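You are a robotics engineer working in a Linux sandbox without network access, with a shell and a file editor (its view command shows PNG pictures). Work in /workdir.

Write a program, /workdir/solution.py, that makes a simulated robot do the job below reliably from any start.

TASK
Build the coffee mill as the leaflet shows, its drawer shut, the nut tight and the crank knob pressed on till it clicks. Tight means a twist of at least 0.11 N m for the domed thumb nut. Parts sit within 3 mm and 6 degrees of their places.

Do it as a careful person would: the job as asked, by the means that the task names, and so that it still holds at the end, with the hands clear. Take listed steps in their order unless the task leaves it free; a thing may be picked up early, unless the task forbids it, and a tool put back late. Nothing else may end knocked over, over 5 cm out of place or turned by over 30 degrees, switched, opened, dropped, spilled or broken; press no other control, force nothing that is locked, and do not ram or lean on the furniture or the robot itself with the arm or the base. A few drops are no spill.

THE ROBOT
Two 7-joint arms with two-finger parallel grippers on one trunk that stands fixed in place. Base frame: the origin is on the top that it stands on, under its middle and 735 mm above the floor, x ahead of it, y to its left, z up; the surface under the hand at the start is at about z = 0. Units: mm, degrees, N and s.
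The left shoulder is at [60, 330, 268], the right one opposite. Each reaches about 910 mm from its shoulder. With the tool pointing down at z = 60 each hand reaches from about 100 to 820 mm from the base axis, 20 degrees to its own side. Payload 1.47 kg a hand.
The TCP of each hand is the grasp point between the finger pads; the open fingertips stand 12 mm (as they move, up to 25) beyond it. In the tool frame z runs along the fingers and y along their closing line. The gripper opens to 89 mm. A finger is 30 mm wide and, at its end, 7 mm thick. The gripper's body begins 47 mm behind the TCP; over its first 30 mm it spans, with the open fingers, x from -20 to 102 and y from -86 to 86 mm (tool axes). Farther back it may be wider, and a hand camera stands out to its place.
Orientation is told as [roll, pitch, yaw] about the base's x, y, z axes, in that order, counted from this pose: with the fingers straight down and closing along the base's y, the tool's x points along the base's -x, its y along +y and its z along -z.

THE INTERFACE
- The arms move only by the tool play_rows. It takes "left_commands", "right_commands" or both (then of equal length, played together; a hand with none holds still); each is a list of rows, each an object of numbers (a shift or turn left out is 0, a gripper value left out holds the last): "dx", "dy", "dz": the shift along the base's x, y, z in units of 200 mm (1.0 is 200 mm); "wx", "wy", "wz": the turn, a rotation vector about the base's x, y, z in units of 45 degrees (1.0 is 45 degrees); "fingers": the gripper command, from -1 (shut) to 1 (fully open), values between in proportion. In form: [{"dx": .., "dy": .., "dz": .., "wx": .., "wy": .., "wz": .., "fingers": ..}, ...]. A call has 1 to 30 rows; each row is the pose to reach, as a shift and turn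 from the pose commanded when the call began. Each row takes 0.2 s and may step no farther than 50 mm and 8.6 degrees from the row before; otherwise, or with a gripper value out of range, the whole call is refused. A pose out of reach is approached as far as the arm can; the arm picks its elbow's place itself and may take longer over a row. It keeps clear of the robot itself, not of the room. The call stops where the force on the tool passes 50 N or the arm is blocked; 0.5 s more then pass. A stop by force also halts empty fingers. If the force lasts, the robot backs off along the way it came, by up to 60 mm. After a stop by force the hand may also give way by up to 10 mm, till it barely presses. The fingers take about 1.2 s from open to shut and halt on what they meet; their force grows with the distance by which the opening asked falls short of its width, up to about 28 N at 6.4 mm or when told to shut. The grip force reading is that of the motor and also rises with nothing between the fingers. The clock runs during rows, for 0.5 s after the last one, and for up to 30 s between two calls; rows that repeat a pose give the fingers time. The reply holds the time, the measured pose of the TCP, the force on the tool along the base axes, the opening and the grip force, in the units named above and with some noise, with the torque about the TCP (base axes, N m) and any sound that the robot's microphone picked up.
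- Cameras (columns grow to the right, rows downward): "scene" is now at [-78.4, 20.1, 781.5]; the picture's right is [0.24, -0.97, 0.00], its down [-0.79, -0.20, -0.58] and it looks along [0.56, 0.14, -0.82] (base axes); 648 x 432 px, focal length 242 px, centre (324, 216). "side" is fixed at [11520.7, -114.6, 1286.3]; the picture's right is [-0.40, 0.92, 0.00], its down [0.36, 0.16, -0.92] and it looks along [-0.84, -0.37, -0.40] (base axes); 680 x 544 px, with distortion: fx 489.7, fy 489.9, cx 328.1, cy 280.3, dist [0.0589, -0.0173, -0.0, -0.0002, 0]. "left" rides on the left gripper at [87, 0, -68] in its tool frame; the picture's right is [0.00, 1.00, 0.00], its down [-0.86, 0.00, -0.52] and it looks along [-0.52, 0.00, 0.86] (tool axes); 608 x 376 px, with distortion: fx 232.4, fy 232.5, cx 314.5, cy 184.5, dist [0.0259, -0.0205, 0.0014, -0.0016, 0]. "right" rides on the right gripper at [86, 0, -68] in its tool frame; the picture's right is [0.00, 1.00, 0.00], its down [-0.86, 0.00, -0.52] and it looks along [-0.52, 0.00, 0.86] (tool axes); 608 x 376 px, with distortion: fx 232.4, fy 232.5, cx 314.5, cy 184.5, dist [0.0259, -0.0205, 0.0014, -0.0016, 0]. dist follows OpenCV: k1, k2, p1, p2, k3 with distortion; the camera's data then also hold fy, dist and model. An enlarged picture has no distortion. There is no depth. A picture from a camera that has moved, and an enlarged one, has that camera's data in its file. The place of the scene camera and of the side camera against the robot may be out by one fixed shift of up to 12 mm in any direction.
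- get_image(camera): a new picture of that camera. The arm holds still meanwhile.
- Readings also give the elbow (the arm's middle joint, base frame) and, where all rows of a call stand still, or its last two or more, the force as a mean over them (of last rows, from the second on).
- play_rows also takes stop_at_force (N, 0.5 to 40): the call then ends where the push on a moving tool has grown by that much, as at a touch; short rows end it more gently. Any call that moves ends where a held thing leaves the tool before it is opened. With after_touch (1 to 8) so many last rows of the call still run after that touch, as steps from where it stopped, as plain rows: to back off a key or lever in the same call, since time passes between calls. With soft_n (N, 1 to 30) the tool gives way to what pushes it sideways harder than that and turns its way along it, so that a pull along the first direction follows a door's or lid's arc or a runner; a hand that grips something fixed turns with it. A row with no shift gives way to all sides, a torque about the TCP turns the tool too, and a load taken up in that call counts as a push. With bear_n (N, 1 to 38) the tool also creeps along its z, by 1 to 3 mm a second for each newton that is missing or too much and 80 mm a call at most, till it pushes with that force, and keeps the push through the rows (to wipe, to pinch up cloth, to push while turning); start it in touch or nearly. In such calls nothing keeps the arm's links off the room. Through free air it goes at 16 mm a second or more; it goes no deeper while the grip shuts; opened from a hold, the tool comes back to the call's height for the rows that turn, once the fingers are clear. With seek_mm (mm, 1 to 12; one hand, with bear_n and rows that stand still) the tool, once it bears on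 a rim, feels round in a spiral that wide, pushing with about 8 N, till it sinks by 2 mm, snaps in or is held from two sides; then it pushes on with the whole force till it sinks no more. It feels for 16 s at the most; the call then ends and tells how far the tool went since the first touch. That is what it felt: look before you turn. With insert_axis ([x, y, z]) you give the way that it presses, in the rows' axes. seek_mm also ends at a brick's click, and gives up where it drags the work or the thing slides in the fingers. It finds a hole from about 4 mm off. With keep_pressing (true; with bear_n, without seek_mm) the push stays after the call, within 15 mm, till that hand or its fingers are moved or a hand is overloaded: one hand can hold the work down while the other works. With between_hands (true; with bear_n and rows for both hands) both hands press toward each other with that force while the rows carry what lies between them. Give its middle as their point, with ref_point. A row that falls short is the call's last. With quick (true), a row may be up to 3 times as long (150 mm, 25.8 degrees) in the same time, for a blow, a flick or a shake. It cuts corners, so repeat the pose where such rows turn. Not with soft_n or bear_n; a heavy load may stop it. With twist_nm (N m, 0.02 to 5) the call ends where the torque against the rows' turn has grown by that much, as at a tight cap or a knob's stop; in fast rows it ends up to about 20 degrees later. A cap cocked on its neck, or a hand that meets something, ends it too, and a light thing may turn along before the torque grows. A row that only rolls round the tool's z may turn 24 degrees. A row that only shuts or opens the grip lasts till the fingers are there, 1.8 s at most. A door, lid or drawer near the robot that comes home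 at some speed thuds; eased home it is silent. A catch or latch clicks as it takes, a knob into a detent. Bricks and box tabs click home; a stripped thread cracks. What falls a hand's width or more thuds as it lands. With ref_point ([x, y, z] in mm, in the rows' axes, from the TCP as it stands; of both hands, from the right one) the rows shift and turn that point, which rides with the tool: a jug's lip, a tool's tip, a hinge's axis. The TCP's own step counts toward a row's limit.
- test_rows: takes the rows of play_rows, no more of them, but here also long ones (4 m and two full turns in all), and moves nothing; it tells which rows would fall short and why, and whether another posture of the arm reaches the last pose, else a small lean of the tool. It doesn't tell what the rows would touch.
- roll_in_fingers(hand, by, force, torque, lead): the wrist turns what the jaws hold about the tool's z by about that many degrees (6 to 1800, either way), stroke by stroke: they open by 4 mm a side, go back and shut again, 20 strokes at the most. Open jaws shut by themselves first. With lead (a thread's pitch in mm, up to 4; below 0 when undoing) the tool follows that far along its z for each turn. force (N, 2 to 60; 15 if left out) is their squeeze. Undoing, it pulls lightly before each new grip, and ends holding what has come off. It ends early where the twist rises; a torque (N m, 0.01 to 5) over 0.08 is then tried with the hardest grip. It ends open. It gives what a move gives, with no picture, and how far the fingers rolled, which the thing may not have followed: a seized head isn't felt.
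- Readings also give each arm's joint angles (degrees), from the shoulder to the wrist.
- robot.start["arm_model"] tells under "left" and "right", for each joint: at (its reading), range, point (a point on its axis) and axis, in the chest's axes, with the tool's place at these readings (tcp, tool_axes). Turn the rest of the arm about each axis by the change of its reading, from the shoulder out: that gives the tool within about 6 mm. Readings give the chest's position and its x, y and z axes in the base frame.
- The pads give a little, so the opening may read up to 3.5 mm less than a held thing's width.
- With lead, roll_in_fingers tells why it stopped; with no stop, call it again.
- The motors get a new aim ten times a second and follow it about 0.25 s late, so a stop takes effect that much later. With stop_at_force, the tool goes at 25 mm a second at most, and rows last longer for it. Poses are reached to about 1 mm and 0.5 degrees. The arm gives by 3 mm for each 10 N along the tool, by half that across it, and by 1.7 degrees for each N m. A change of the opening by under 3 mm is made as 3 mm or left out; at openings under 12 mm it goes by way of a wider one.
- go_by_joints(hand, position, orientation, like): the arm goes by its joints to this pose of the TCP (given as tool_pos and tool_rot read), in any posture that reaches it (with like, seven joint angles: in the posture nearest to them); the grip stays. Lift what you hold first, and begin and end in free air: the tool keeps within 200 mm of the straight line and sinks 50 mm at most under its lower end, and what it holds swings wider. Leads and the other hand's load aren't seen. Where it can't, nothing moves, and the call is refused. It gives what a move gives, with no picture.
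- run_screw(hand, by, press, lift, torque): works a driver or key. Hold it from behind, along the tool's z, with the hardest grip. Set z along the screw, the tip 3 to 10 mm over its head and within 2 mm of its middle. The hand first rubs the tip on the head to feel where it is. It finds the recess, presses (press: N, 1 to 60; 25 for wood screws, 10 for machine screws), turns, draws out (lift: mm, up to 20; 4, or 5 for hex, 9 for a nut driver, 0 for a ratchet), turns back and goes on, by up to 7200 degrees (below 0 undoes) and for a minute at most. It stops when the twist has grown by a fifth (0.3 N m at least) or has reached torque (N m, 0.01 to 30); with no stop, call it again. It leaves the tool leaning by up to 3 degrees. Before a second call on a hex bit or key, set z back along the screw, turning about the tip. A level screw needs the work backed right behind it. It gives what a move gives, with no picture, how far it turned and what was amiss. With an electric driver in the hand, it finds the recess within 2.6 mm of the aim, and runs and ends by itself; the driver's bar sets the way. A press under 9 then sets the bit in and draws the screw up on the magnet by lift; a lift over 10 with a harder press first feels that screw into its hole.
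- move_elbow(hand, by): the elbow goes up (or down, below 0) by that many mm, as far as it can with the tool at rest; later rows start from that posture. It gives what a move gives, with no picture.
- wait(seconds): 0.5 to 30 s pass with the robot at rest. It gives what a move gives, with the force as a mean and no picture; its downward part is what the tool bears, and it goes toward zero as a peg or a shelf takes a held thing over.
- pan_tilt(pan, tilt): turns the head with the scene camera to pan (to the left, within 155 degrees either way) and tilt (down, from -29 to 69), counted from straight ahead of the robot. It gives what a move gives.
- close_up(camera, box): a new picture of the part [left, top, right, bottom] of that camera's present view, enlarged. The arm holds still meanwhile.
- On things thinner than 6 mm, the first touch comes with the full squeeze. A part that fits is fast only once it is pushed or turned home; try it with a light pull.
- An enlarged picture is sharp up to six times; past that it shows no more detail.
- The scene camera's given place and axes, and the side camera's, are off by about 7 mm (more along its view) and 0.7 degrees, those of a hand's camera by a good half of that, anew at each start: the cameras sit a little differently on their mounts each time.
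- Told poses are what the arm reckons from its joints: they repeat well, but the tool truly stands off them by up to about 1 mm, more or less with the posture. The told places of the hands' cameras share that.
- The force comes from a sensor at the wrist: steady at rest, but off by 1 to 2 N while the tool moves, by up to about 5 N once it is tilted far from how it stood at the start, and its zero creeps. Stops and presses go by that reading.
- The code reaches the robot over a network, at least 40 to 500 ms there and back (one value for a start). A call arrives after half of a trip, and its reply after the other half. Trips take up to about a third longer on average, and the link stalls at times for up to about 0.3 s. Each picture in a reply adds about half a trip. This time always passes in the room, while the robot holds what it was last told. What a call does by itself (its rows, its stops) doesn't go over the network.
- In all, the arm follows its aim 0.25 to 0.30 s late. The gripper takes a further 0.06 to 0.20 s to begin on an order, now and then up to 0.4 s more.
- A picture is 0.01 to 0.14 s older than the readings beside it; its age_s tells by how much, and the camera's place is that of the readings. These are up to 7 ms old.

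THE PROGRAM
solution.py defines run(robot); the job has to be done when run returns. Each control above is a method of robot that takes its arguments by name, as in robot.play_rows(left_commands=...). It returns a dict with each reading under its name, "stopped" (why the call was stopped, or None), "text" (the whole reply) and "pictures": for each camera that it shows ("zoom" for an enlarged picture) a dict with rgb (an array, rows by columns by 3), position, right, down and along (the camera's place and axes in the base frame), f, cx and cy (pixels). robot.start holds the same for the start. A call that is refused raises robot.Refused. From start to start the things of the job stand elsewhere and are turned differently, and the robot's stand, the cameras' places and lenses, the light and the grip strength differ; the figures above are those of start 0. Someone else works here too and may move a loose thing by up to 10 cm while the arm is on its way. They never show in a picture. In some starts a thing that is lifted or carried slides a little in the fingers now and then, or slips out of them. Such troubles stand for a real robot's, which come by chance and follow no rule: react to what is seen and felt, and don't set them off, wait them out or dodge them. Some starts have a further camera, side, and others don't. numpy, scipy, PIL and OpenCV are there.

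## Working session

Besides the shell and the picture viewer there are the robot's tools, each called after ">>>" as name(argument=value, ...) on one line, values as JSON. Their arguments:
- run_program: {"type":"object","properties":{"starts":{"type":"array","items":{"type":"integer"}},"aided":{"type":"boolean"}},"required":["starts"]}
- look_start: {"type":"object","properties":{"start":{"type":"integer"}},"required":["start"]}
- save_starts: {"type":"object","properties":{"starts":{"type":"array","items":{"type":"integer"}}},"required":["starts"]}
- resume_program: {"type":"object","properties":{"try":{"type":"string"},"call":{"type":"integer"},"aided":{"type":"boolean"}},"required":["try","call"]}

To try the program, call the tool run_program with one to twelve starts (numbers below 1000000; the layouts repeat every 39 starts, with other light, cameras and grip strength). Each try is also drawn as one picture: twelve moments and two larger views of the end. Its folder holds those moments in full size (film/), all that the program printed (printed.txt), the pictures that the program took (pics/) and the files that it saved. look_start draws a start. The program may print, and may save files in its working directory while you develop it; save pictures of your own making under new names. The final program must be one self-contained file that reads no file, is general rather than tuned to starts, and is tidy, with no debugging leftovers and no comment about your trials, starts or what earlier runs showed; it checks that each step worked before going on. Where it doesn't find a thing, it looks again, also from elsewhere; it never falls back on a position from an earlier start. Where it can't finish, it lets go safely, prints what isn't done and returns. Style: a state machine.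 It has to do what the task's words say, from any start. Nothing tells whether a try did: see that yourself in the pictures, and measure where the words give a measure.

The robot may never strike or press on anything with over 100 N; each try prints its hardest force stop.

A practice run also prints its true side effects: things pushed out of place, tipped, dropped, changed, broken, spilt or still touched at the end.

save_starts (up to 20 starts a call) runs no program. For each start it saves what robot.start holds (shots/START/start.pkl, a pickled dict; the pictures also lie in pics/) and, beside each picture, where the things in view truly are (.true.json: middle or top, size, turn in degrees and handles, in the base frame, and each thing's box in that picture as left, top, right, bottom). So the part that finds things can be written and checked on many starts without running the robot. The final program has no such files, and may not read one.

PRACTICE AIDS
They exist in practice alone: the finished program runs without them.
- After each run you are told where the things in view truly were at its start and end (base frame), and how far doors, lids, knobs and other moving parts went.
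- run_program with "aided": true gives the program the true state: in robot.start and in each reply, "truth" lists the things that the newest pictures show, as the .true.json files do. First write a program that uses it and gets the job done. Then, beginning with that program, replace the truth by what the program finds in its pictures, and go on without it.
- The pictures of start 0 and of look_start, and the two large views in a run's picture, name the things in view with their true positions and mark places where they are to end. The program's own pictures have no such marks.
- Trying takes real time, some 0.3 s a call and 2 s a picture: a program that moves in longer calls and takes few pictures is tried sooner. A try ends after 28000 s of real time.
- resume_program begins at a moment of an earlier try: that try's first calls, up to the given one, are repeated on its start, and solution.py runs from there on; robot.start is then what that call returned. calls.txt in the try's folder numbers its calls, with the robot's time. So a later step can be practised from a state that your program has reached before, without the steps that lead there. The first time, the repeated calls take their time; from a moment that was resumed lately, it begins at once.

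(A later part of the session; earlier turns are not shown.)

```bash
cd /workdir; cat src/f_vision.py
```

```text
# ---------------------------------------------------------------- pictures

def sample(image, pixels):
    """The image's values at pixels of the shape (rows, columns, 2)."""
    return cv2.remap(image, pixels.astype(np.float32), None, cv2.INTER_LINEAR, borderMode=cv2.BORDER_REPLICATE)


def blurred(image, sigma):
    return cv2.GaussianBlur(image, (0, 0), sigma)


class Picture:
    """An undistorted picture, taken from `pose`. `screens` are shapes, with their poses, that may hide things."""

    def __init__(self, data, pose, screens=()):
        self.rgb, self.pose, self.screens = data['rgb'].astype(np.float32), pose, list(screens)
        self.focal, self.centre = data['f'], np.array([data['cx'], data['cy']]) - 0.5
        self.shades = blurred(np.sqrt(self.rgb + 4), 0.8)

    def project(self, points):
        local = carry(inverse(self.pose), points)
        return self.focal * local[..., :2] / np.maximum(local[..., 2:], 1) + self.centre

    def contains(self, pixels, margin=4):
        return ((pixels > margin) & (pixels < np.array(self.rgb.shape[1::-1]) - margin)).all(-1)

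    def scale(self, point):
        """Pixels to the millimetre at this point."""
        return self.focal / norm(point - self.pose[:3, 3])

    def shows(self, points):
        shown = self.contains(self.project(points))
        for shape, pose in self.screens:
            local, eye = carry(inverse(pose), points), carry(inverse(pose), self.pose[:3, 3])
            near = shown & (norm(np.cross(unit(local - eye), shape.middle - eye)) < shape.radius)
            if near.any():
                shown[near] = ~shape.hides(eye, local[near])
        return shown

    def outline(self, shape, pose):
        """The samples of the outline that are in view, and the edges' runs there."""
        points, runs = shape.outline(carry(inverse(pose), self.pose[:3, 3]))
        points, runs = carry(pose, points), runs @ pose[:3, :3].T
        shown = self.shows(points)
        return points[shown], runs[shown]

    def normals(self, points, runs):
        """The normals of these runs in the picture, and their lengths in pixels."""
        runs = self.project(points + runs / 2) - self.project(points - runs / 2)
        return unit(runs) @ [[0, -1], [1, 0]], norm(runs)

    def contrast(self, points, normals, lengths, reach):
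        """The strength of the edge across each normal, at whole pixels from -reach to reach."""
        steps, tangents = np.arange(-reach - 1, reach + 2), normals @ [[0, 1], [-1, 0]]
        lines = self.project(points)[:, None] + normals[:, None] * steps[:, None]
        along = (tangents * np.maximum(lengths, 4)[:, None])[:, None]
        shades = np.mean([sample(self.shades, lines + share * along) for share in (-0.5, -0.25, 0, 0.25, 0.5)], 0)
        return norm(shades[:, 2:] - shades[:, :-2])

    @cached_property
    def tints(self):
        """Hue (red over green) and lightness against those of the felt, which is the greenest thing in view."""
        logs = np.log(blurred(self.rgb, 1.3) + 6)
        hue, light = logs[..., 0] - logs[..., 1], logs[..., 1]
        felt = hue <= np.percentile(hue, 6)
        return np.dstack([hue - np.median(hue[felt]), light - np.median(light[felt])])

    def tone_map(self, tone):
        """How well each pixel suits a part of this tone; from 0 to 1."""
        hue, light = self.tints[..., 0], self.tints[..., 1]
        warm, dark = np.clip((hue - 0.12) / 0.1, 0, 1), np.clip((-light - 0.3) / 0.3, 0, 1)
        pale = warm * np.clip((0.6 - hue) / 0.15, 0, 1)
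        return {'warm': warm, 'red': np.clip((hue - 0.4) / 0.15, 0, 1), 'dark': np.maximum(dark, 0.5 * pale),
                'steel': np.maximum(pale, 0.6 * dark)}[tone]

    def edge_maps(self, slack):
        """For eight directions of the normal, how clear an edge lies within `slack` pixels; from 0 to 1."""
        across, down = (cv2.Sobel(self.shades, -1, *order, scale=0.25) for order in ((1, 0), (0, 1)))
        disc, maps = cv2.getStructuringElement(cv2.MORPH_ELLIPSE, (2 * int(slack) + 1,) * 2), []
        offsets = np.mgrid[-6:7, -6:7]
        for angle in np.arange(8) * np.pi / 8:
            cos, sin = np.cos(angle), np.sin(angle)
            streak = np.exp(-(offsets[1] * cos + offsets[0] * sin) ** 2 / 0.6 - (offsets ** 2).sum(0) / 18)
            normal, tangent = (norm(cv2.filter2D(slope, -1, streak / streak.sum()))
                               for slope in (across * cos + down * sin, down * cos - across * sin))
            clear = np.clip((normal - 1.5 * tangent - 0.3) / 0.9, 0, 1).astype(np.float32)
            maps.append(blurred(cv2.dilate(clear, disc), 0.4 + 0.4 * slack))
        return np.array(maps)

    def pixels(self, points, shifts):
        """Row and column of each point after each shift; the picture's corner stands for all that is outside."""
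        local = carry(inverse(self.pose), points).astype(np.float32) + (shifts @ self.pose[:3, :3]).astype(np.float32)[:, None]
        columns, rows = (self.focal * local[..., i] / local[..., 2] + (self.centre[i] + 0.5) for i in (0, 1))
        inside = (rows >= 0) & (rows < self.rgb.shape[0]) & (columns >= 0) & (columns < self.rgb.shape[1])
        return (rows * inside).astype(int), (columns * inside).astype(int)

    def likeness(self, maps, points, runs, shifts):
        """How well the edge maps match an outline after each shift."""
        normals, lengths = self.normals(points, runs)
        directions = np.round(heading(normals) / 22.5).astype(int) % 8
        return maps[(directions, *self.pixels(points, shifts))] @ lengths / (lengths.sum() + 1e-6)

    def agreement(self, shape, pose):
        """The share of the visible outline that lies on edges of the picture."""
        points, runs = self.outline(shape, pose)
        normals, lengths = self.normals(points, runs)
        if not len(points):
            return 0.0
        near = int(0.35 * self.scale(pose[:3, 3])) + 1
        strength = self.contrast(points, normals, lengths, 3 * near + 2)
        on_edge = strength[:, 2 * near + 2:4 * near + 3].max(1)
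        return np.clip((on_edge - 1.2 * np.median(strength, 1) - 0.1) / 0.4, 0, 1) @ lengths / lengths.sum()

    def edge_errors(self, shape, pose, reach):
        """How far the picture's edges lie off the outline, in pixels: the points, the errors, their weights and
        how they change with a shift of each point."""
        points, runs = self.outline(shape, pose)
        normals, lengths = self.normals(points, runs)
        if not len(points):
            return points, lengths, lengths, points
        reach = int(reach * self.scale(pose[:3, 3])) + 3
        strength = self.contrast(points, normals, lengths, reach)
        before, middle, after = strength[:, :-2], strength[:, 1:-1], strength[:, 2:]
        steps = np.arange(1 - reach, reach)
        peaks = np.where((middle > before) & (middle >= after), middle, 0)
        best = np.arange(len(points)), (np.minimum(peaks, 3) * np.exp(-(steps / reach) ** 2)).argmax(1)
        errors = steps[best[1]] + np.clip((before - after)[best] / (2 * (before - 2 * middle + after)[best] - 1e-9), -1, 1)
        weights = np.clip((peaks[best] - 0.25) / 1.2, 0, 1) * np.minimum(lengths / 8, 1)
        local = carry(inverse(self.pose), points)
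        slopes = np.c_[normals, -(normals * local[:, :2]).sum(1) / local[:, 2]] * self.focal / local[:, 2:]
        return points, errors, weights, slopes @ self.pose[:3, :3].T


def pose_rates(pose, points, slopes):
    """How edge errors change with a shift and a turn (degrees) of the pose along and about its own axes."""
    return np.hstack([slopes @ pose[:3, :3], np.radians(np.cross(points - pose[:3, 3], slopes)) @ pose[:3, :3]])


def robust_step(rates, errors, weights, spread, offset, width):
    """The change of the parameters that explains most errors, held to a prior that lies `offset` behind."""
    step, stiffness = np.zeros(len(spread)), 1 / np.square(spread)
    for _ in range(6):
        trust = weights / (1 + ((errors - rates @ step) / width) ** 2)
        step = np.linalg.solve(rates.T @ (rates * trust[:, None]) + np.diag(stiffness), rates.T @ (trust * errors) - stiffness * offset)
    return step


def fit(shape, pose, picture, spread, about=None, reaches=(2, 1.5, 1, 0.6, 0.4)):
    """Moves the shape onto the picture's edges. `spread` is how far it may be off, along and about the axes of `about`."""
    about = frame(carry(pose, shape.middle)) if about is None else about
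    within, moved = inverse(about) @ pose, np.zeros(6)
    for reach in reaches:
        points, errors, weights, slopes = picture.edge_errors(shape, about @ within, reach)
        width = 0.6 + 0.25 * reach * picture.scale(pose[:3, 3])
        step = robust_step(pose_rates(about, points, slopes), errors, weights, spread, moved, width)
        about, moved = about @ frame(step[:3], step[3:]), moved + step
    return about @ within


def seek(picture, shape, poses, shifts, spread, about=None):
    """The pose that fits best, sought at all shifts from each of the poses, and its agreement with the picture."""
    maps, found = picture.edge_maps(0.9 * picture.scale(poses[0][:3, 3])), []
    for pose in poses:
        points, runs = picture.outline(shape, pose)
        if len(points):
            every = slice(None, None, len(points) // 150 + 1)
            match = picture.likeness(maps, points[every], runs[every], shifts)
            found.append((match.max(), shifted(pose, shifts[match.argmax()])))
    fits = [fit(shape, pose, picture, spread, about) for _, pose in sorted(found, key=lambda entry: -entry[0])[:2]]
    return max([(pose, picture.agreement(shape, pose)) for pose in fits] or [(poses[0], 0.0)], key=lambda entry: entry[1])


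def resting(shape, turn, at, floor):
    """The pose in which the shape, so turned, lies on the floor with its middle over `at`."""
    pose = turn @ frame(-shape.middle)
    return shifted(pose, (at[0], at[1], floor - carry(pose, shape.corners)[:, 2].min()))


def grid(*axes):
    return np.stack(np.meshgrid(*axes, indexing='ij'), -1).reshape(-1, len(axes))


def find_board(picture):
    """The board's pose, from its felt and the easel's place on it; and how well that fits, from 0 to 1."""
    xs, ys, near = np.arange(0, 1300, 5), np.arange(-800, 800, 5), np.arange(-520, 521, 5)
    pixels = picture.project(grid(xs, ys, [BOARD_HEIGHT])).reshape(len(xs), len(ys), 2)
    green = np.clip(2 - sample(picture.tints[..., 0], pixels) / 0.08, -1, 1) * picture.contains(pixels)
    found = []
    for yaw in range(0, 360, 2):
        local = carry(spun(-yaw * Z), grid(near, near, [0]))[:, :2]
        outside = box_distance(local, BOARD_HALF)
        easel = box_distance(local - ON_BOARD['easel'][:2, 3] - (0, 90), (212, 90)) < 0
        pattern = np.select([easel, outside < 0, outside < 40], [-1.0, 1.0, -1.0]) * np.where(outside > -40, 2, 1)
        match = cv2.filter2D(green, -1, pattern.reshape(len(near), -1) / np.abs(pattern).sum(), borderType=cv2.BORDER_CONSTANT)
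        row, column = np.unravel_index(match.argmax(), match.shape)
        found.append((match.max(), xs[row], ys[column], yaw))
    match, x, y, yaw = max(found)
    return frame((x, y, BOARD_HEIGHT), yaw * Z), match


def search(picture, part, turns, places, floor, count=3):
    """The likeliest poses, apart from each other, of a part that lies at one of the places in one of the turns."""
    shape, slack = part.looks, 1.6 * picture.scale(np.r_[places.mean(0), floor])
    maps = np.vstack([picture.edge_maps(slack), picture.tone_map(part.tone)[None]])
    cover = np.zeros(maps.shape[1:], np.uint8)
    cover[0, 0] = 1
    for screen, pose in picture.screens:
        for solid in screen.solids:
            cv2.fillConvexPoly(cover, cv2.convexHull(picture.project(carry(pose, solid.corners)).astype(np.int32)), 1)
    maps[:, cover > 0] = 0.3
    tiles, found = np.round(places / 90), []
    for tile in np.unique(tiles, axis=0):
        offsets = np.c_[places - 90 * tile, np.zeros(len(places))][(tiles == tile).all(1)]
        for turn in turns:
            pose = resting(part.shape, turn, 90 * tile, floor)
            suits = maps[8][picture.pixels(carry(pose, shape.skin[:30]), offsets)].mean(1)
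            if suits.max() > 0.4:
                points, runs = shape.sketch(carry(inverse(pose), picture.pose[:3, 3]))
                shifts = offsets[suits > 0.4]
                match = picture.likeness(maps, carry(pose, points), runs @ pose[:3, :3].T, shifts) * np.sqrt(suits[suits > 0.4])
                found.append((match.max(), shifted(pose, shifts[match.argmax()])))
    chosen = []
    for match, pose in sorted(found, key=lambda entry: -entry[0]):
        if len(chosen) < count and all(norm(carry(pose, shape.skin[0]) - carry(other, shape.skin[0])) > 12 for _, other in chosen):
            chosen.append((match, pose))
    return chosen
```

```bash
cd /workdir; cat src/g_grasp.py src/h_look.py
```

```text
# ---------------------------------------------------------------- grasps

SPINS = np.array(over(Z, *range(0, 360, 15)))
BLOCKED = 100.0


@dataclass
class Grasps:
    """Tool poses in a part's frame, each with the part's width there, the opening on the way in, and a cost."""
    poses: np.ndarray
    widths: np.ndarray
    openings: np.ndarray
    costs: np.ndarray

    def __getitem__(self, chosen):
        return Grasps(self.poses[chosen], self.widths[chosen], self.openings[chosen], self.costs[chosen])


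@cache
def grasps(name, firmly):
    """All the ways to take the part in which the hand touches it with the pads only."""
    part, found = PARTS[name], []
    for held, tilt, offset, shallower, spare in itertools.product(
            part.holds, range(-180, 180, 10), (0, -6, 6, -11, 11), (0, 3), (20, 10)):
        if held.depth - shallower >= 2 and (held.is_firm or not firmly):
            pose = held.pose @ spun(tilt * Y) @ frame((offset, 0, held.depth - shallower - finger_reach(held.width)))
            cost = held.cost + (offset / 5) ** 2 + 1.5 * shallower + 0.4 * (20 - spare)
            found.append((pose, held.width, min(held.width + spare, FULL_GAP - 1), cost))
    found, alone = Grasps(*map(np.array, zip(*found))), Bench({name: np.eye(4)})
    for error in ((2, 0, 0), (-2, 0, 0), (2.5, 0, -4), (-2.5, 0, -4)):
        found = found[alone.room(*hand_balls(found.poses @ frame(error), found.widths + 5)) > -0.5]
    for back in (0, 15, 30):
        found = found[alone.room(*hand_balls(found.poses @ frame(-back * Z), found.openings)) > 1]
    return found


@dataclass
class Plan:
    """Take `name` with the tool at `grasp` in its frame, and let it go at `place`: on the mill, or aside."""
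    name: str
    grasp: np.ndarray
    width: float
    opening: float
    place: np.ndarray
    lift: float
    blockers: list
    is_final: bool


class Planner:
    """Finds a grasp that suits both where a part lies and where it is to go. It shuns the tool poses in `failed`."""

    def __init__(self, hand, built):
        self.hand, self.bench, self.built = hand, hand.bench, built
        self.failed = []

    def loose(self, name):
        return [other for other in PARTS if other in self.bench and other != name and other not in self.built]

    def access_room(self, tools, held, names):
        """The hand's clearance as it comes in open and shuts, or opens and leaves."""
        stages = [(tools, held.widths)] + [(tools @ frame(-back * Z), held.openings) for back in (0, 15, 35, STAND_OFF)]
        return np.min([self.hand.hand_room(poses, gaps, names) for poses, gaps in stages], 0)

    def access_cost(self, name, tools, held):
        slant = from_vertical(tools[:, :3, :3] @ (CAMERA_IN_TOOL[:3, 3] - 20 * Z))
        cost = held.costs + (from_vertical(-tools[:, :3, 2]) / 22) ** 2 + (np.maximum(slant - 45, 0) / 8) ** 2
        for tool in self.failed:
            cost += 30 * (norm(tools[:, :3, 3] - tool[:3, 3]) + norm(turn_between(tool, tools)) < 25)
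        fixed = self.bench.keys() - {name, *GROUND, *self.loose(name)}
        checks = [lambda i: np.where(self.hand.hand_room(tools[i], held.widths[i], GROUND) > 1, 0, np.inf),
                  lambda i: tightness(self.access_room(tools[i], held[i], fixed), 1.0, np.inf),
                  lambda i: self.hand.strain(tools[i]),
                  lambda i: self.hand.strain(tools[i] @ frame(-STAND_OFF * Z)) / 2,
                  lambda i: tightness(self.access_room(tools[i], held[i], self.loose(name)), 2.0, BLOCKED)]
        for check in checks:
            alive = np.isfinite(cost)
            if alive.any():
                cost[alive] += check(alive)
        return cost

    def picks(self, name, firmly):
        """The grasps that the arm can make where the part lies, each at its best turn round the part's axis, and that turn."""
        found, pose = grasps(name, firmly), self.bench[name]
        spins = SPINS if PARTS[name].is_round else SPINS[:1]
        tools = pose @ spins @ found.poses[:, None]
        steep = (tools[..., 2, 2] < -0.5) & (np.abs(tools[..., 2, 1]) < (0.2 if PARTS[name].is_round else 0.6))
        cost = np.full(steep.shape, np.inf)
        cost[steep] = self.access_cost(name, tools[steep], found[np.nonzero(steep)[0]])
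        alive = np.isfinite(cost)
        if alive.any():
            eyes = (tools[alive] @ frame(-STAND_OFF * Z) @ CAMERA_IN_TOOL)[:, :3, 3]
            sight = self.bench.sight(eyes, carry(pose, SHAPES[name].middle), self.bench.keys() - {name, *GROUND})
            cost[alive] += 2 * np.maximum(10 - sight, 0)
        best = [i for i in np.argsort(cost.min(1)) if alive[i].any()][:150]
        return Grasps(found.poses, found.widths, found.openings, cost.min(1))[best], spins[cost.argmin(1)][best]

    def plan(self, name, places, lifts, costs, is_final):
        """The cheapest plan that ends at one of the places, or None."""
        found, spins = self.picks(name, is_final)
        best, least = None, np.inf
        for first in range(0, len(spins), 10):
            if found.costs[first] < least:
                some, where = grid(np.arange(first, min(first + 10, len(spins))), np.arange(len(places))).T
                total = self.access_cost(name, places[where] @ found.poses[some], found[some]) + costs[where]
                if total.min() < least:
                    best, least = (some[total.argmin()], where[total.argmin()]), total.min()
        if best is None:
            return None
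        held, spin, place = found[[best[0]]], spins[best[0]], places[best[1]]
        tools = np.array([self.bench[name] @ spin, place]) @ held.poses[0]
        blockers = [other for other in self.loose(name)
                    if self.access_room(tools, held, [other]).min() < 2 or self.lies_on(other, name)]
        return Plan(name, spin @ held.poses[0], held.widths[0], held.openings[0], place @ inverse(spin), lifts[best[1]],
                    blockers, is_final)

    def lies_on(self, upper, name):
        skin = carry(self.bench[name], SHAPES[name].skin)
        return self.bench.room(skin + 6 * Z, 0.0, [upper]) < min(self.bench.room(skin, 0.0, [upper]), 0) - 1.5

    def drawer_lane(self):
        seat = PARTS['drawer'].seat
        return carry(self.bench['case'] @ seat.pose, grid(np.linspace(-24, 24, 5), np.arange(-seat.arrive - 30, -10, 12), [10]))

    def to_mill(self, name, home):
        """The plan to bring the part to its home, or to as near as it may be let go."""
        seat, spins = PARTS[name].seat, SPINS if PARTS[name].is_round else SPINS[:1]
        lifts = np.arange(seat.let_go[0], seat.let_go[1] + 1, 7)
        places = np.array([home @ frame(lift * seat.back) @ spin for spin in spins for lift in lifts])
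        lifts = np.tile(lifts, len(spins))
        plan = self.plan(name, places, lifts, seat.lift_cost * (lifts - lifts[0]), True)
        if plan and name == 'drawer':
            plan.blockers += [other for other in self.loose(name) if self.bench.room(self.drawer_lane(), 20.0, [other]) < 0]
        return plan

    def free_spots(self, name):
        """Spots on the board with room all round the part, within easy reach and near to where it is."""
        shape = SHAPES[name]
        spots = carry(self.bench['board'], grid(np.arange(-320, 321, 20), np.arange(-220, 21, 20), [10]))
        room = np.min([SHAPES[other].distance(carry(inverse(self.bench[other]), spots))
                       for other in self.bench.keys() - set(GROUND)], 0) - norm(shape.half[:2])
        if 'drawer' not in self.built:
            room = np.minimum(room, norm(spots[:, None] - self.drawer_lane()).min(1) - norm(shape.half[:2]) - 15)
        cost = 4 * np.maximum(45 - room, 0) + np.abs(norm((spots - self.hand.chain.shoulder)[:, :2]) - 470) / 2
        cost += norm(spots - self.bench.get(name, self.hand.pose)[:3, 3]) / 3
        return spots[np.argsort(cost)[:2]]

    def places_aside(self, name):
        """Free poses on the board, and what they cost: the usual attitude least."""
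        part = PARTS[name]
        places = [resting(part.shape, spin @ attitude, spot, BOARD_HEIGHT)
                  for spot in self.free_spots(name) for attitude in part.attitudes for spin in SPINS[::2]]
        return np.array(places), np.array([0.5 * norm(turn_between(part.attitudes[0], attitude))
                                           for _ in range(2) for attitude in part.attitudes for _ in SPINS[::2]])

    def aside(self, name):
        places, costs = self.places_aside(name)
        return self.plan(name, places, np.zeros(len(places)), costs, False)


# ---------------------------------------------------------------- the hand camera

LYING = (3, 3, 0.1, 0.1, 0.1, 5)
LEANING = (4, 4, 5, 12, 12, 6)
VIEW_HEIGHT, VIEW_SIZE = 420.0, 460.0
SEARCH_ORDER = ('hopper', 'lid', 'drawer', 'crank', 'setting ring', 'knob', 'ring burr', 'cone', 'nut')
LANDMARKS = {'case': grid((-58, 0, 58), (-56, 0, 56), [CASE_HEIGHT + 1]),
             'spindle': grid((-4, 4), [0], (93, 100, 107)), 'crank': grid((CRANK_ARM - 4, CRANK_ARM + 4), [0], (10, 17, 24))}


def square(reach, step, height=0.0):
    """Shifts over a level square, and up and down by `height`."""
    steps, levels = (step * np.arange(-int(far / step), int(far / step) + 1) for far in (reach, height))
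    return grid(steps, steps, levels)


def turned_about(pose, point, turn):
    return frame(point, turn) @ frame(-point) @ pose


def middle_of(name, pose):
    return carry(pose, SHAPES[name].middle)


def ways_to_lie(name, attitudes):
    part = PARTS[name]
    yaws = np.arange(0, 360, min(15, 330 / part.shape.radius))
    return [spun(yaw * Z) @ attitude for attitude in attitudes
            for yaw in (yaws[:1] if part.is_round and abs(attitude[2, 2]) > 0.999 else yaws)]


class Eye:
    """Finds and measures things with the camera on a hand."""

    def __init__(self, hand):
        self.hand, self.bench, self.mount = hand, hand.bench, CAMERA_IN_TOOL
        self.is_calibrated = False
        self.lens = hand.robot.start['pictures'][hand.side]

    def screens(self, but=()):
        hand = self.hand
        things = {**self.bench, **({hand.load: hand.pose @ hand.load_pose} if hand.load else {})}
        return [(gripper_screen(hand.gap), hand.pose)] + [
            (SHAPES[name], pose) for name, pose in things.items() if name not in (*GROUND, *but)]

    def shoot(self, point, size, but=()):
        """An enlarged picture, `size` high, round the point. All known things but the named ones may hide others."""
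        self.hand.rest()
        pose, limits = self.hand.pose @ self.mount, np.array(self.lens['rgb'].shape[1::-1])
        local = carry(inverse(pose), point)
        half = np.clip(self.lens['f'] * size / 2 / max(local[2], 1) / limits[1], 1 / 12, 1 / 2) * limits
        centre = np.clip(self.lens['f'] * local[:2] / max(local[2], 1) + (self.lens['cx'], self.lens['cy']), half, limits - half)
        box = np.r_[np.floor(centre - half), np.ceil(centre + half)].clip(0, np.tile(limits, 2))
        reply = self.hand.robot.close_up(camera=self.hand.side, box=box.astype(int).tolist())
        return Picture(reply['pictures']['zoom'], pose, self.screens(but))

    def calibrate(self):
        """Finds how the camera sits on the hand, from the fingertips in its picture; tells whether that was clear."""
        self.hand.grip(42)
        picture = self.shoot(carry(self.hand.pose, (finger_reach(42) - 10) * Z), 60)
        picture.pose, picture.screens = CAMERA_IN_TOOL, []
        shifts = square(11, 1.2, 18) @ CAMERA_IN_TOOL[:3, :3].T
        pose, agreement = seek(picture, Shape(*fingertips(self.hand.gap)), [np.eye(4)], shifts, (5, 5, 5, 0.4, 0.4, 0.4), CAMERA_IN_TOOL)
        if agreement > 0.6:
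            self.mount, self.is_calibrated = inverse(pose) @ CAMERA_IN_TOOL, True
        return self.is_calibrated

    def case(self, reach, turn):
        """The case's pose, sought this far and this many degrees from where it was, and its agreement."""
        pose = self.bench['case']
        picture = self.shoot(carry(pose, CASE_HEIGHT * Z), 150 + 2 * reach, ['case'])
        poses = [pose @ spun(yaw * Z) for yaw in np.arange(-turn, turn + 1, 2)]
        return seek(picture, CASE_TOP, poses, square(reach, 1.2), (3, 3, 0.05, 0.05, 0.05, 3))

    def spindle(self, pose, reach):
        """The pose of the standing spindle, which leans a little and may be turned any way, and its agreement."""
        top = pose @ frame(SPINDLE_TIP - 12 * Z)
        picture = self.shoot(top[:3, 3], 36 + 2 * reach, ['spindle'])
        poses = [pose @ spun(yaw * Z) for yaw in range(0, 90, 15)]
        return seek(picture, SHAPES['spindle'], poses, square(reach, 0.5), (2, 2, 0.05, 1, 1, 10), top)

    def crank(self, pose, turn):
        """The crank's pose on the spindle, sought this many degrees either way, and its agreement."""
        picture = self.shoot(carry(pose, (40, 0, 8)), 110 + turn, ['crank'])
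        poses = [pose @ spun(yaw * Z) for yaw in np.arange(-turn, turn + 1, 1.5)]
        return seek(picture, SHAPES['crank'], poses, square(5, 1), (3, 3, 0.2, 1.5, 1.5, 3), pose)

    def load(self):
        """The pose of the held part in the tool frame, and its agreement. It may droop, or have slid down."""
        hand, part = self.hand, PARTS[self.hand.load]
        pose, pads = hand.pose @ hand.load_pose, carry(hand.pose, (finger_reach(hand.gap) - 5) * Z)
        picture = self.shoot(middle_of(hand.load, pose) - 6 * Z, 2 * part.shape.radius + 26, [hand.load])
        across, ray = hand.pose[:3, 1], unit(pads - picture.pose[:3, 3])
        about = placed(hand.pose @ spun(np.degrees(np.arcsin(ray @ hand.pose[:3, 0])) * Y), pads)
        spread, found = (2, 0.5, 0.02, part.wobble, 3, part.wobble), []
        for slides, along, reach in (([0], about[:3, 0], 2.5), (range(4, 40, 6), Z, 3)):
            poses = [turned_about(shifted(pose, -slide * Z), pads, droop * across)
                     for slide in slides for droop in (0, -4, 4, -9, 9, -15, 15)]
            shifts = grid(np.arange(-reach, reach + 0.1, 0.5), (-0.6, 0, 0.6)) @ [along, across]
            fitted, agreement = seek(picture, part.shape, poses, shifts, spread, about)
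            found.append((inverse(hand.pose) @ fitted, agreement - 0.06 * len(found)))
        return max(found, key=lambda entry: entry[1])

    def seated(self, name, home):
        """The pose of a part on its way into this home, and its agreement."""
        seat, shape = PARTS[name].seat, SHAPES[name]
        picture = self.shoot(middle_of(name, home), 2 * shape.radius + 40, [name])
        shifts = (grid(np.arange(-2, 2.1), np.arange(-2, 2.1), [0])[:, [0, 2, 1] if seat.is_level else [0, 1, 2]][:, None]
                  + np.arange(-1, seat.entry + 3)[:, None] * seat.back).reshape(-1, 3)
        return seek(picture, shape, [home], shifts @ home[:3, :3].T, (1.5, 1.5, 1.5, 2, 2, 2))

    def loose(self, name, pose, reach):
        """The pose of a part that lies about there, and its agreement."""
        part, middle = PARTS[name], middle_of(name, pose)
        picture = self.shoot(middle, 2 * (part.shape.radius + reach) + 6, [name])
        upright = part.is_round and abs(pose[2, 2]) > 0.999
        poses = [turned_about(pose, middle, yaw * Z) for yaw in ([0] if upright else np.arange(-4, 5) * min(5, 110 / part.shape.radius))]
        pose, agreement = seek(picture, part.looks, poses, square(reach, 1), LYING)
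        leaning = fit(part.looks, pose, picture, LEANING, reaches=(4, 3, 2, 1.5, 1, 0.6, 0.4))
        return max((pose, agreement), (leaning, picture.agreement(part.looks, leaning) - 0.1), key=lambda entry: entry[1])

    def overview(self, point):
        self.hand.face(point, VIEW_HEIGHT, -Z)
        return self.shoot(point, VIEW_SIZE)

    def candidates(self, picture, name, attitudes):
        """Where the part may lie in this picture, the likeliest first."""
        part, board, found = PARTS[name], self.bench['board'], []
        spots = grid(np.arange(-600, 600, 3), np.arange(-500, 400, 3), [0])
        on_board = box_distance(spots[:, :2], BOARD_HALF) < 10
        floors = [(carry(board, spots[on_board]), BOARD_HEIGHT)]
        if len(attitudes) > 1:
            floors += [(carry(board, spots[~on_board]), 0.0),
                       (carry(self.bench['case'], square(57, 3) + CASE_HEIGHT * Z), BOARD_HEIGHT + CASE_HEIGHT)]
        for places, floor in floors:
            places = places[picture.contains(picture.project(places)), :2]
            if len(places):
                found += search(picture, part, ways_to_lie(name, attitudes), places, floor)
        return sorted(found, key=lambda entry: -entry[0])

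    def share_in_view(self, tools, name):
        """How much of a guide the camera sees past the hand and its load, from each tool pose."""
        hand, marks = self.hand, carry(self.bench[name], LANDMARKS[name])
        view = Picture(self.lens, self.mount, [(gripper_screen(hand.gap), np.eye(4)), (SHAPES[hand.load], hand.load_pose)])
        return view.shows(carry(inverse(tools), marks).reshape(-1, 3)).reshape(len(tools), -1).mean(1)
```

```bash
cd /workdir; cat src/i_job.py
```

```text
# ---------------------------------------------------------------- the job

class State(Enum):
    FIND_BOARD = auto()
    FIND_CASE = auto()
    SURVEY = auto()
    CHOOSE = auto()
    LOCATE = auto()
    PLAN = auto()
    PICK = auto()
    SET_ASIDE = auto()
    ALIGN = auto()
    INSERT = auto()
    CHECK = auto()
    SHUT = auto()
    TIGHTEN = auto()
    CLICK = auto()
    AIM = auto()
    RECOVER = auto()
    FINISH = auto()


STEPS = {'put in the drawer': 'drawer', 'shut the drawer': State.SHUT, 'set in the spindle': 'spindle',
         'put on the cone burr': 'cone', 'put on the ring burr': 'ring burr', 'put on the hopper': 'hopper',
         'put on the lid': 'lid', 'put on the setting ring': 'setting ring', 'put on the crank': 'crank',
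         'put on the nut': 'nut', 'tighten the nut': State.TIGHTEN, 'put on the knob': 'knob',
         'click the knob home': State.CLICK, 'turn the crank as the leaflet shows': State.AIM,
         'see that the drawer is still shut': State.SHUT}
MOST_TROUBLES = 8
STATIONS = [(x, -120, 0) for x in (-255, 0, 255)]
FAR_STATIONS = [(-330, 60, 0), (330, 60, 0), (-130, -300, 0), (130, -300, 0), (-400, -260, 0), (400, -260, 0)]
PECKS = [(0, 0), (1, 0), (-1, 0), (0, 0.8), (0, -0.8), (2, 0), (-2, 0), (1.2, 1), (-1.2, -1), (1.2, -1), (-1.2, 1), (3, 0), (-3, 0)]
TWIST = 0.17
CLICKED_HEIGHT = 43.7


class Job:
    """The state machine. Each state has a method of its name, which returns the next state."""

    def __init__(self, robot):
        self.robot, self.bench = robot, Bench(table=np.eye(4))
        self.hands = [Hand(robot, side, self.bench) for side in ('left', 'right')]
        self.hand, self.helper = self.hands
        self.eye = self.planner = self.task = self.part = self.trouble = None
        self.todo, self.troubles = list(STEPS), Counter()
        self.built, self.last_seen, self.exits = {}, {}, {}

    def run(self, state=State.FIND_BOARD):
        while state:
            try:
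                state = getattr(self, state.name.lower())()
            except Trouble as trouble:
                self.trouble = trouble
                self.troubles[len(self.todo)] += 1
                print(f'{state.name}: {trouble}')
                if state is State.FINISH:
                    break
                state = State.RECOVER if self.troubles[len(self.todo)] <= MOST_TROUBLES else State.FINISH
        print('Not done: ' + '; '.join(self.todo) if self.todo else 'The coffee mill is built.')

    # ------------------------------------------------------------ what is known

    def place_case(self, pose):
        self.bench.update({name: pose @ on_case for name, on_case in self.built.items()}, case=pose)

    def fix(self, name, pose):
        """Notes a part as built in."""
        self.bench[name], self.built[name] = pose, inverse(self.bench['case']) @ pose

    def forget(self, name):
        self.last_seen[name] = middle_of(name, self.bench.pop(name))
        self.built.pop(name, None)

    def home(self, name):
        """Where the part belongs. The crank goes on pointing at the robot, where the other hand can hold it."""
        pose = self.bench['case'] @ PARTS[name].seat.pose
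        if name == 'crank':
            return placed(spun(180 * Z), pose[:3, 3])
        return self.bench['crank'] @ inverse(PARTS['crank'].seat.pose) @ PARTS[name].seat.pose if name == 'knob' else pose

    def see_case(self):
        """Measures the case from where the hand is; tells whether it was found."""
        pose, agreement = self.eye.case(8, 4)
        if agreement > 0.5:
            self.place_case(pose)
        return agreement > 0.5

    def see_spindle(self):
        pose, agreement = self.eye.spindle(self.home('spindle'), 6.5)
        if agreement > 0.4:
            self.fix('spindle', pose)
        return agreement > 0.4

    def see_crank(self):
        """Measures the crank on the spindle, and moves what rides on it along."""
        level = placed(spun(heading(self.bench['crank'][:3, 0]) * Z), self.home('crank')[:3, 3])
        for turn in (9, 180):
            pose, agreement = self.eye.crank(level, turn)
            if agreement > 0.5:
                self.turn_crank(pose)
                return
        raise Trouble('the crank is not seen on the spindle')

    def turn_crank(self, pose):
        change = pose @ inverse(self.bench['crank'])
        for name in self.built.keys() & {'crank', 'nut', 'knob'}:
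            self.fix(name, change @ self.bench[name])

    def view_mill(self, point, distance=210.0, direction=(0, 0.3, -1)):
        """Looks at this point of the case's frame, along this direction of it."""
        case = self.bench['case']
        self.hand.face(carry(case, point), distance, case[:3, :3] @ direction)
        if not self.see_case():
            raise Trouble('the case is not where it was')

    # ------------------------------------------------------------ moves in tight places

    def reach_in(self, hand, pose, gap, slack=2.0):
        """Goes from the stand-off to the pose, with the fingers open and ready to stop at a touch."""
        self.exits[hand] = pose @ frame(-STAND_OFF * Z)
        hand.move(self.exits[hand], gap=gap)
        if hand.feel(pose, 5, 5) and norm(hand.pose[:3, 3] - pose[:3, 3]) > slack:
            raise Trouble('the fingers met something on their way in')

    def let_go(self, hand, gap):
        hand.load = None
        hand.grip(gap)
        self.exits[hand] = hand.goal @ frame(-STAND_OFF * Z)
        self.back_out(hand)

    def back_out(self, hand):
        if hand in self.exits:
            hand.move(self.exits.pop(hand), step=25)

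    def from_above(self, point, gap, names, turn=0.0):
        """The best upright tool pose with the fingertips at this point, that can also roll on by `turn`."""
        poses = np.array([placed(pointing_down(yaw), point + finger_reach(gap) * Z) for yaw in range(0, 360, 10)])
        joints, _ = self.hand.chain.upright(poses)
        return self.hand.choose(poses, gap + 14, names, np.abs(joints[:, 6] - turn / 2) / 10)

    # ------------------------------------------------------------ states that look

    def find_board(self):
        for hand in self.hands:
            hand.park()
        for pan, tilt in ((0, 53), (20, 48), (-20, 48), (0, 62), (0, 40)):
            self.robot.pan_tilt(pan=pan, tilt=tilt)
            data = self.robot.get_image(camera='scene')['pictures']['scene']
            pose = np.vstack([np.column_stack([data[key] for key in ('right', 'down', 'along', 'position')]), (0, 0, 0, 1)])
            board, match = find_board(Picture(data, pose))
            if match > 0.3:
                self.bench.update({name: board @ on_board for name, on_board in ON_BOARD.items()})
                self.hand, self.helper = self.hands[::1 if self.bench['case'][1, 3] > 0 else -1]
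                self.eye, self.planner = Eye(self.hand), Planner(self.hand, self.built)
                return State.FIND_CASE
        raise Trouble('the board is not in view')

    def find_case(self):
        for direction in ((0, 0.3, -1), (0.5, 0.3, -1), (-0.5, 0.3, -1)):
            case = self.bench['case']
            self.hand.face(carry(case, CASE_HEIGHT * Z), 330, case[:3, :3] @ direction)
            if not self.eye.is_calibrated and not self.eye.calibrate():
                continue
            for reach, turn in ((30, 6), (120, 44)):
                pose, agreement = self.eye.case(reach, turn)
                if agreement > 0.55:
                    self.place_case(pose)
                    return State.CHOOSE if self.last_seen else State.SURVEY
        raise Trouble('the case was not found')

    def survey(self):
        """Finds all the loose parts, the large ones first. The board is set by the case while that stands in its place."""
        board = self.bench['case'] @ inverse(ON_BOARD['case'])
        if norm((board - self.bench['board'])[:3, 3]) < 30 and norm(turn_between(board, self.bench['board'])) < 5:
            self.bench.update({name: board @ ON_BOARD[name] for name in ON_BOARD if name in FIXTURES or not self.last_seen})
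        names = [name for name in SEARCH_ORDER if name not in self.built]
        self.last_seen['case'] = self.bench['case'][:3, 3]
        points = carry(self.bench['board'], STATIONS)
        for name in self.bench.keys() & set(names):
            self.forget(name)
        pictures = [self.eye.overview(point) for point in points]
        for name in names:
            found = [(match, pose, picture) for picture in pictures
                     for match, pose in self.eye.candidates(picture, name, PARTS[name].attitudes[:1])]
            match, pose, picture = max(found, key=lambda entry: entry[0], default=(0, None, None))
            if match > 0.5:
                self.bench[name] = fit(PARTS[name].looks, pose, picture, LYING, reaches=(2, 1.5, 1))
                for picture in pictures:
                    picture.screens.append((SHAPES[name], self.bench[name]))
        return State.CHOOSE

    def locate(self):
        """Looks for one part, in any attitude: first where it was last seen, then everywhere."""
        name = self.part
        near = self.last_seen.get(name, self.hand.pose[:3, 3]) * (1, 1, 0)
        points = [point for group in (STATIONS, FAR_STATIONS)
                  for point in sorted(carry(self.bench['board'], group), key=lambda point: norm(point - near))]
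        for point in [near] * (name in self.last_seen) + points:
            try:
                picture = self.eye.overview(point)
            except Trouble:
                continue
            found = [self.eye.loose(name, pose, 5) for match, pose in
                     self.eye.candidates(picture, name, PARTS[name].attitudes)[:4] if match > 0.4]
            pose, agreement = max(found, key=lambda entry: entry[1], default=(None, 0))
            if agreement > 0.65:
                self.bench[name] = pose
                return State.PLAN
        raise Trouble(f'the {name} was not found')

    # ------------------------------------------------------------ states that move a part

    def choose(self):
        if not self.todo:
            return State.FINISH
        step = STEPS[self.todo[0]]
        return step if isinstance(step, State) else State.PLAN

    def step_done(self):
        print('Done:', self.todo.pop(0))
        return State.CHOOSE

    def plan(self):
        """Takes the next part to the mill if it can; else it first moves that part, or one that is in the way."""
        self.part = name = STEPS[self.todo[0]]
        if name not in self.bench:
            return State.LOCATE
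        self.task, tried = self.planner.to_mill(name, self.home(name)) or self.planner.aside(name), {name}
        while self.task and set(self.task.blockers) - tried:
            blocker = next(other for other in self.task.blockers if other not in tried)
            tried.add(blocker)
            self.task = self.planner.aside(blocker) or self.task
        if not self.task:
            self.forget(name)
            raise Trouble(f'no grasp was found for the {name}')
        self.part = self.task.name
        return State.PICK

    def pick(self):
        hand, task, name = self.hand, self.task, self.part
        planned = self.bench[name] @ task.grasp
        hand.grip(task.opening)
        hand.travel(planned @ frame(-STAND_OFF * Z))
        pose, agreement = self.eye.loose(name, self.bench[name], 8)
        if agreement < 0.5:
            self.forget(name)
            raise Trouble(f'the {name} is not where it was seen')
        self.bench[name], grasp = pose, pose @ task.grasp
        if norm(grasp[:3, 3] - planned[:3, 3]) > 10 or norm(turn_between(planned, grasp)) > 8:
            raise Trouble(f'the {name} lies otherwise than it seemed')
        self.forget(name)
        self.planner.failed.append(grasp)
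        self.reach_in(hand, grasp, task.opening)
        hand.settle(grasp, 1.0)
        hand.grip(0)
        if hand.gap < 0.45 * task.width or abs(hand.gap + 1 - task.width) > 4:
            raise Trouble(f'the fingers closed to {hand.gap} mm on the {name}')
        self.planner.failed.pop()
        hand.load, hand.load_pose, hand.load_gap = name, inverse(grasp) @ pose, hand.gap
        skin = carry(pose, SHAPES[name].skin)
        heights = np.arange(20, 160, 10)
        self.exits[hand] = shifted(grasp, heights[np.argmax(self.bench.room(skin + heights[:, None, None] * Z, 0.0) > 8)] * Z)
        self.back_out(hand)
        return State.ALIGN if task.is_final else State.SET_ASIDE

    def see_load(self):
        pose, agreement = self.eye.load()
        if agreement > 0.45:
            self.hand.load_pose = pose

    def set_aside(self):
        hand, place = self.hand, self.task.place
        hand.travel(shifted(place @ inverse(hand.load_pose), 30 * Z))
        self.see_load()
        tool = place @ inverse(hand.load_pose)
        self.exits[hand] = shifted(tool, 30 * Z)
        hand.move(shifted(tool, 15 * Z))
        hand.feel(shifted(tool, -6 * Z), 3, 2)
        self.let_go(hand, self.task.opening)
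        self.bench[self.part] = place
        return State.PLAN

    def tool_for(self, height):
        """The tool pose that has the held part this far before its home, in line with its guide."""
        name, seat, home = self.part, PARTS[self.part].seat, self.home(self.part)
        pose = placed(self.task.place, home[:3, 3]) if PARTS[name].is_round else home
        if seat.guide == 'spindle':
            off_axis = (carry(self.bench['spindle'], SPINDLE_TIP - 5 * Z) - home[:3, 3]) * (1, 1, 0)
            share = np.interp(height, (self.task.lift + 8, seat.entry - 18), (0, 1)) if seat.centred else 1
            pose = shifted(pose, share * off_axis)
        if seat.guide == 'crank':
            pose = shifted(pose, (carry(self.bench['crank'], PIN_TIP) - home[:3, 3]) * (1, 1, 0))
        if name == 'crank':
            pose = pose @ spun(wrapped(heading(self.bench['spindle'][:3, 0]), 90) * Z)
        return shifted(pose, height * self.way_out()) @ inverse(self.hand.load_pose)

    def way_out(self):
        return self.bench['case'][:3, :3] @ PARTS[self.part].seat.back

    def align(self):
        """Measures the held part and its guide from where the camera sees both, and brings the part before the guide."""
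        hand, seat = self.hand, PARTS[self.part].seat
        hover = self.tool_for(seat.arrive)
        eye = (hover @ self.eye.mount)[:3, 3]
        forward = unit((hover[:3, 3] - eye) * (1, 1, 0))
        shifts = grid(np.arange(-160, 121, 20), np.arange(-120, 121, 40), (0, 30, 70, 120)) @ [forward, np.cross(forward, Z), Z]
        poses = np.array([shifted(hover, shift) for shift in shifts])
        slant = from_vertical(eye + shifts - carry(self.bench[seat.guide], LANDMARKS[seat.guide]).mean(0))
        costs = 150 * (1 - self.eye.share_in_view(poses, seat.guide)) + 0.5 * slant + 0.1 * norm(shifts)
        costs += hand.toll(*hand.chain.upright(poses))
        hand.travel(*poses[np.argsort(costs)[:4]])
        self.see_load()
        if not self.see_case() or seat.guide == 'spindle' and not self.see_spindle():
            raise Trouble(f'the {seat.guide} is not seen where it was')
        if seat.guide == 'crank':
            self.see_crank()
        hand.travel(self.tool_for(seat.arrive))
        return State.INSERT

    def insert(self):
        """Feels the part into its home; where it catches, it draws back a little and tries to the side."""
        hand, seat, lift, out = self.hand, PARTS[self.part].seat, self.task.lift, self.way_out()
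        self.exits[hand] = self.tool_for(seat.arrive)
        across = hand.goal[:3, 1] - (hand.goal[:3, 1] @ out) * out
        sides = np.array([np.cross(unit(across), out), unit(across)])[::-1 if seat.is_level else 1]
        if hand.feel(self.tool_for(seat.entry + 5), 5, 5):
            raise Trouble(f'the {self.part} met something above its place')
        centre, caught_at, pecks = np.zeros(3), seat.entry + 2, list(PECKS)
        while pecks:
            offset = centre + pecks.pop(0) @ sides
            start, end = caught_at + 3, lift if lift else -4
            way = [shifted(self.tool_for(height), offset) for height in np.linspace(start, end, int((start - end) / 2) + 1)]
            hand.settle(way[0], 0.6 if start < seat.entry else 1.4)
            touched = hand.play(way[1:], stop_at_force=4)
            height = (hand.pose[:3, 3] - self.tool_for(0)[:3, 3]) @ out
            if not touched or height < lift + 2.5:
                break
            hand.move(shifted(hand.goal, 3 * out))
            if height < caught_at - 4:
                centre, pecks = offset, PECKS[1:]
            caught_at = height
        else:
            raise Trouble(f'the {self.part} caught {caught_at:.0f} mm before its place')
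        home = shifted(hand.goal @ hand.load_pose, -height * out)
        if self.part == 'crank':
            turn = wrapped(180 - heading(home[:3, 0])) * Z
            hand.move(*(turned_about(hand.goal, home[:3, 3], share * turn) for share in np.linspace(0, 1, 9)[1:]))
            home = turned_about(home, home[:3, 3], turn)
        self.fix(self.part, shifted(home, height * out) if seat.is_level else home)
        self.let_go(hand, self.task.opening)
        return State.CHECK

    def check(self):
        """Sees whether the part sits in its place; if not, it is a loose part again."""
        name, seat = self.part, PARTS[self.part].seat
        allowed = seat.let_go[1] + 8 if seat.is_level else 12 if name == 'knob' else 3.5
        for x, y in ((0, 1), (0.8, 0.6), (-0.8, 0.6)):
            self.view_mill(carry(inverse(self.bench['case']), middle_of(name, self.home(name))), 220, (x, y, -1 if seat.is_level else -0.55))
            home = placed(self.bench[name], self.home(name)[:3, 3]) if name in self.built else self.home(name)
            pose, agreement = self.eye.seated(name, home)
            if agreement > 0.5:
                self.fix(name, pose)
                if (pose[:3, 3] - home[:3, 3]) @ self.way_out() < allowed:
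                    return self.step_done()
                del self.built[name]
                raise Trouble(f'the {name} has not gone home')
        if name in self.bench:
            self.forget(name)
        raise Trouble(f'the {name} is not seen on the mill')

    # ------------------------------------------------------------ states that fasten

    def shut(self):
        """Pushes the drawer by its knob with the closed fingers, till a picture shows it home."""
        hand = self.hand
        self.view_mill((0, -70, 60), 230, (0, 0.8, -1))
        home = self.home('drawer')
        pose, agreement = self.eye.seated('drawer', home)
        if agreement < 0.4:
            raise Trouble('the drawer is not seen in the case')
        self.fix('drawer', pose)
        out = -home[:3, 1]
        stands_out = (pose[:3, 3] - home[:3, 3]) @ out
        if stands_out < 1.8:
            return self.step_done()
        self.troubles[len(self.todo)] += 1
        end = placed(pointing_down(heading(out) + 180), carry(home, DRAWER_KNOB) + 15 * out + (finger_reach(0) - 12) * Z)
        start = shifted(end, (stands_out + 10) * out)
        hand.grip(0)
        hand.travel(start @ frame(-STAND_OFF * Z))
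        self.reach_in(hand, start, 0)
        hand.move(shifted(end, min(stands_out, 12) * out), step=4, stop_at_force=4) or hand.feel(shifted(end, -3 * out), 3, 1.5)
        self.fix('drawer', home)
        hand.move(shifted(hand.goal, 12 * out))
        self.let_go(hand, 40)
        return State.SHUT if self.troubles[len(self.todo)] <= MOST_TROUBLES else State.FINISH

    def over_nut(self, turn=0.0):
        """Brings the open fingers round the nut."""
        rest = self.bench.keys() - {'nut'}
        pose = self.from_above(self.bench['nut'][:3, 3] + 4 * Z, 22, rest, turn)
        self.hand.grip(40)
        self.hand.travel(pose @ frame(-STAND_OFF * Z))
        return pose

    def tighten(self):
        """One hand holds the crank's end as a loose fork, the other rolls the nut down."""
        hand, helper = self.hand, self.helper
        self.view_mill(SPINDLE_TIP + 70 * Z)
        self.see_crank()
        hand.park()
        crank = self.bench['crank']
        end = carry(crank, (CRANK_ARM + 2, 0, 0))
        forks = np.array([placed(pointing_down(heading(crank[:3, 0]) + 180 + yaw, tilt), end) @ frame(-8 * Z)
                          for yaw in range(-30, 31, 10) for tilt in (52, 62, 72)])
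        fork = helper.choose(forks, 50, None, norm(turn_between(forks[10], forks)) / 6)
        helper.grip(50)
        helper.travel(fork @ frame(-STAND_OFF * Z))
        self.reach_in(helper, fork, 50)
        helper.grip(23)
        self.bench['other hand'] = helper.pose
        self.reach_in(hand, self.over_nut(), 40)
        for _ in range(6):
            hand.roll(1800, force=15, torque=TWIST, lead=1)
            if 'rose to the torque' in hand.text:
                break
        else:
            raise Trouble('the nut does not get tight')
        self.fix('nut', shifted(self.bench['nut'], (carry(crank, 8 * Z) - self.bench['nut'][:3, 3]) * Z))
        self.release_crank()
        return self.step_done()

    def release_crank(self):
        self.hand.grip(40)
        self.back_out(self.hand)
        self.hand.park()
        self.bench.pop('other hand', None)
        self.let_go(self.helper, 50)
        self.helper.park()

    def click(self):
        """Squeezes the knob and the crank's end together, so that the loose case takes no force."""
        hand = self.hand
        middle = carry(self.bench['crank'], PIN_TIP) * (1, 1, 0) + (self.home('crank')[2, 3] + CLICKED_HEIGHT / 2) * Z
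        poses = np.array([placed(pointing_down(yaw, 90) @ spun(side * Z), middle) @ frame(-8 * Z)
                          for yaw in range(0, 360, 10) for side in (-90, 90)])
        pose = hand.choose(poses, 80)
        hand.grip(80)
        hand.travel(pose @ frame(-STAND_OFF * Z))
        self.reach_in(hand, pose, 80)
        hand.grip(50)
        hand.grip(0)
        clicked = 'snap' in hand.text or 'click' in hand.text or abs(hand.gap - CLICKED_HEIGHT) < 0.5
        self.let_go(hand, 80)
        if not clicked:
            raise Trouble('the knob did not click')
        return self.step_done()

    def aim(self):
        """Turns the crank by the tight nut till it points along the case's x."""
        hand = self.hand
        self.view_mill(SPINDLE_TIP + 70 * Z, 250)
        self.see_crank()
        turn = wrapped(heading(self.bench['case'][:3, 0]) - heading(self.bench['crank'][:3, 0]) + 90) - 90
        if abs(turn) < 1.2:
            return self.step_done()
        self.troubles[len(self.todo)] += 1
        nut = self.over_nut(turn)
        self.reach_in(hand, nut, 40)
        hand.grip(0)
        hand.move(*(turned_about(nut, nut[:3, 3], share * turn * Z) for share in (1 / 3, 2 / 3, 1)))
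        self.turn_crank(turned_about(self.bench['crank'], nut[:3, 3], turn * Z))
        self.let_go(hand, 40)
        return State.AIM if self.troubles[len(self.todo)] <= MOST_TROUBLES else State.FINISH

    # ------------------------------------------------------------ states that clear up

    def free_hands(self):
        if self.helper in self.exits:
            self.release_crank()
        if self.hand in self.exits and not self.hand.load:
            self.hand.grip(min(self.hand.gap + 10, FULL_GAP))
        self.back_out(self.hand)

    def recover(self):
        """Gets the hands free, and goes on from what is known."""
        hand = self.hand
        if 'case' not in self.bench:
            return State.FIND_BOARD
        if isinstance(self.trouble, Slipped):
            self.last_seen[hand.load], hand.load = hand.pose[:3, 3], None
            hand.grip(self.task.opening)
            self.back_out(hand)
            near_home = norm((self.last_seen[self.part] - self.home(self.part)[:3, 3])[:2]) < 50
            return State.CHECK if self.task.is_final and near_home else State.LOCATE
        self.free_hands()
        if hand.load:
            return State.ALIGN if self.task.is_final else State.SET_ASIDE
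        return State.FIND_CASE if 'case' in str(self.trouble) else State.CHOOSE

    def finish(self):
        """Puts down what is still held and takes the hands away."""
        hand = self.hand
        self.free_hands()
        if hand.load:
            self.task.place = resting(SHAPES[hand.load], placed(hand.pose @ hand.load_pose, (0, 0, 0)),
                                      self.planner.free_spots(hand.load)[0], BOARD_HEIGHT)
            self.set_aside()
        hand.park()


def run(robot):
    Job(robot).run()
```

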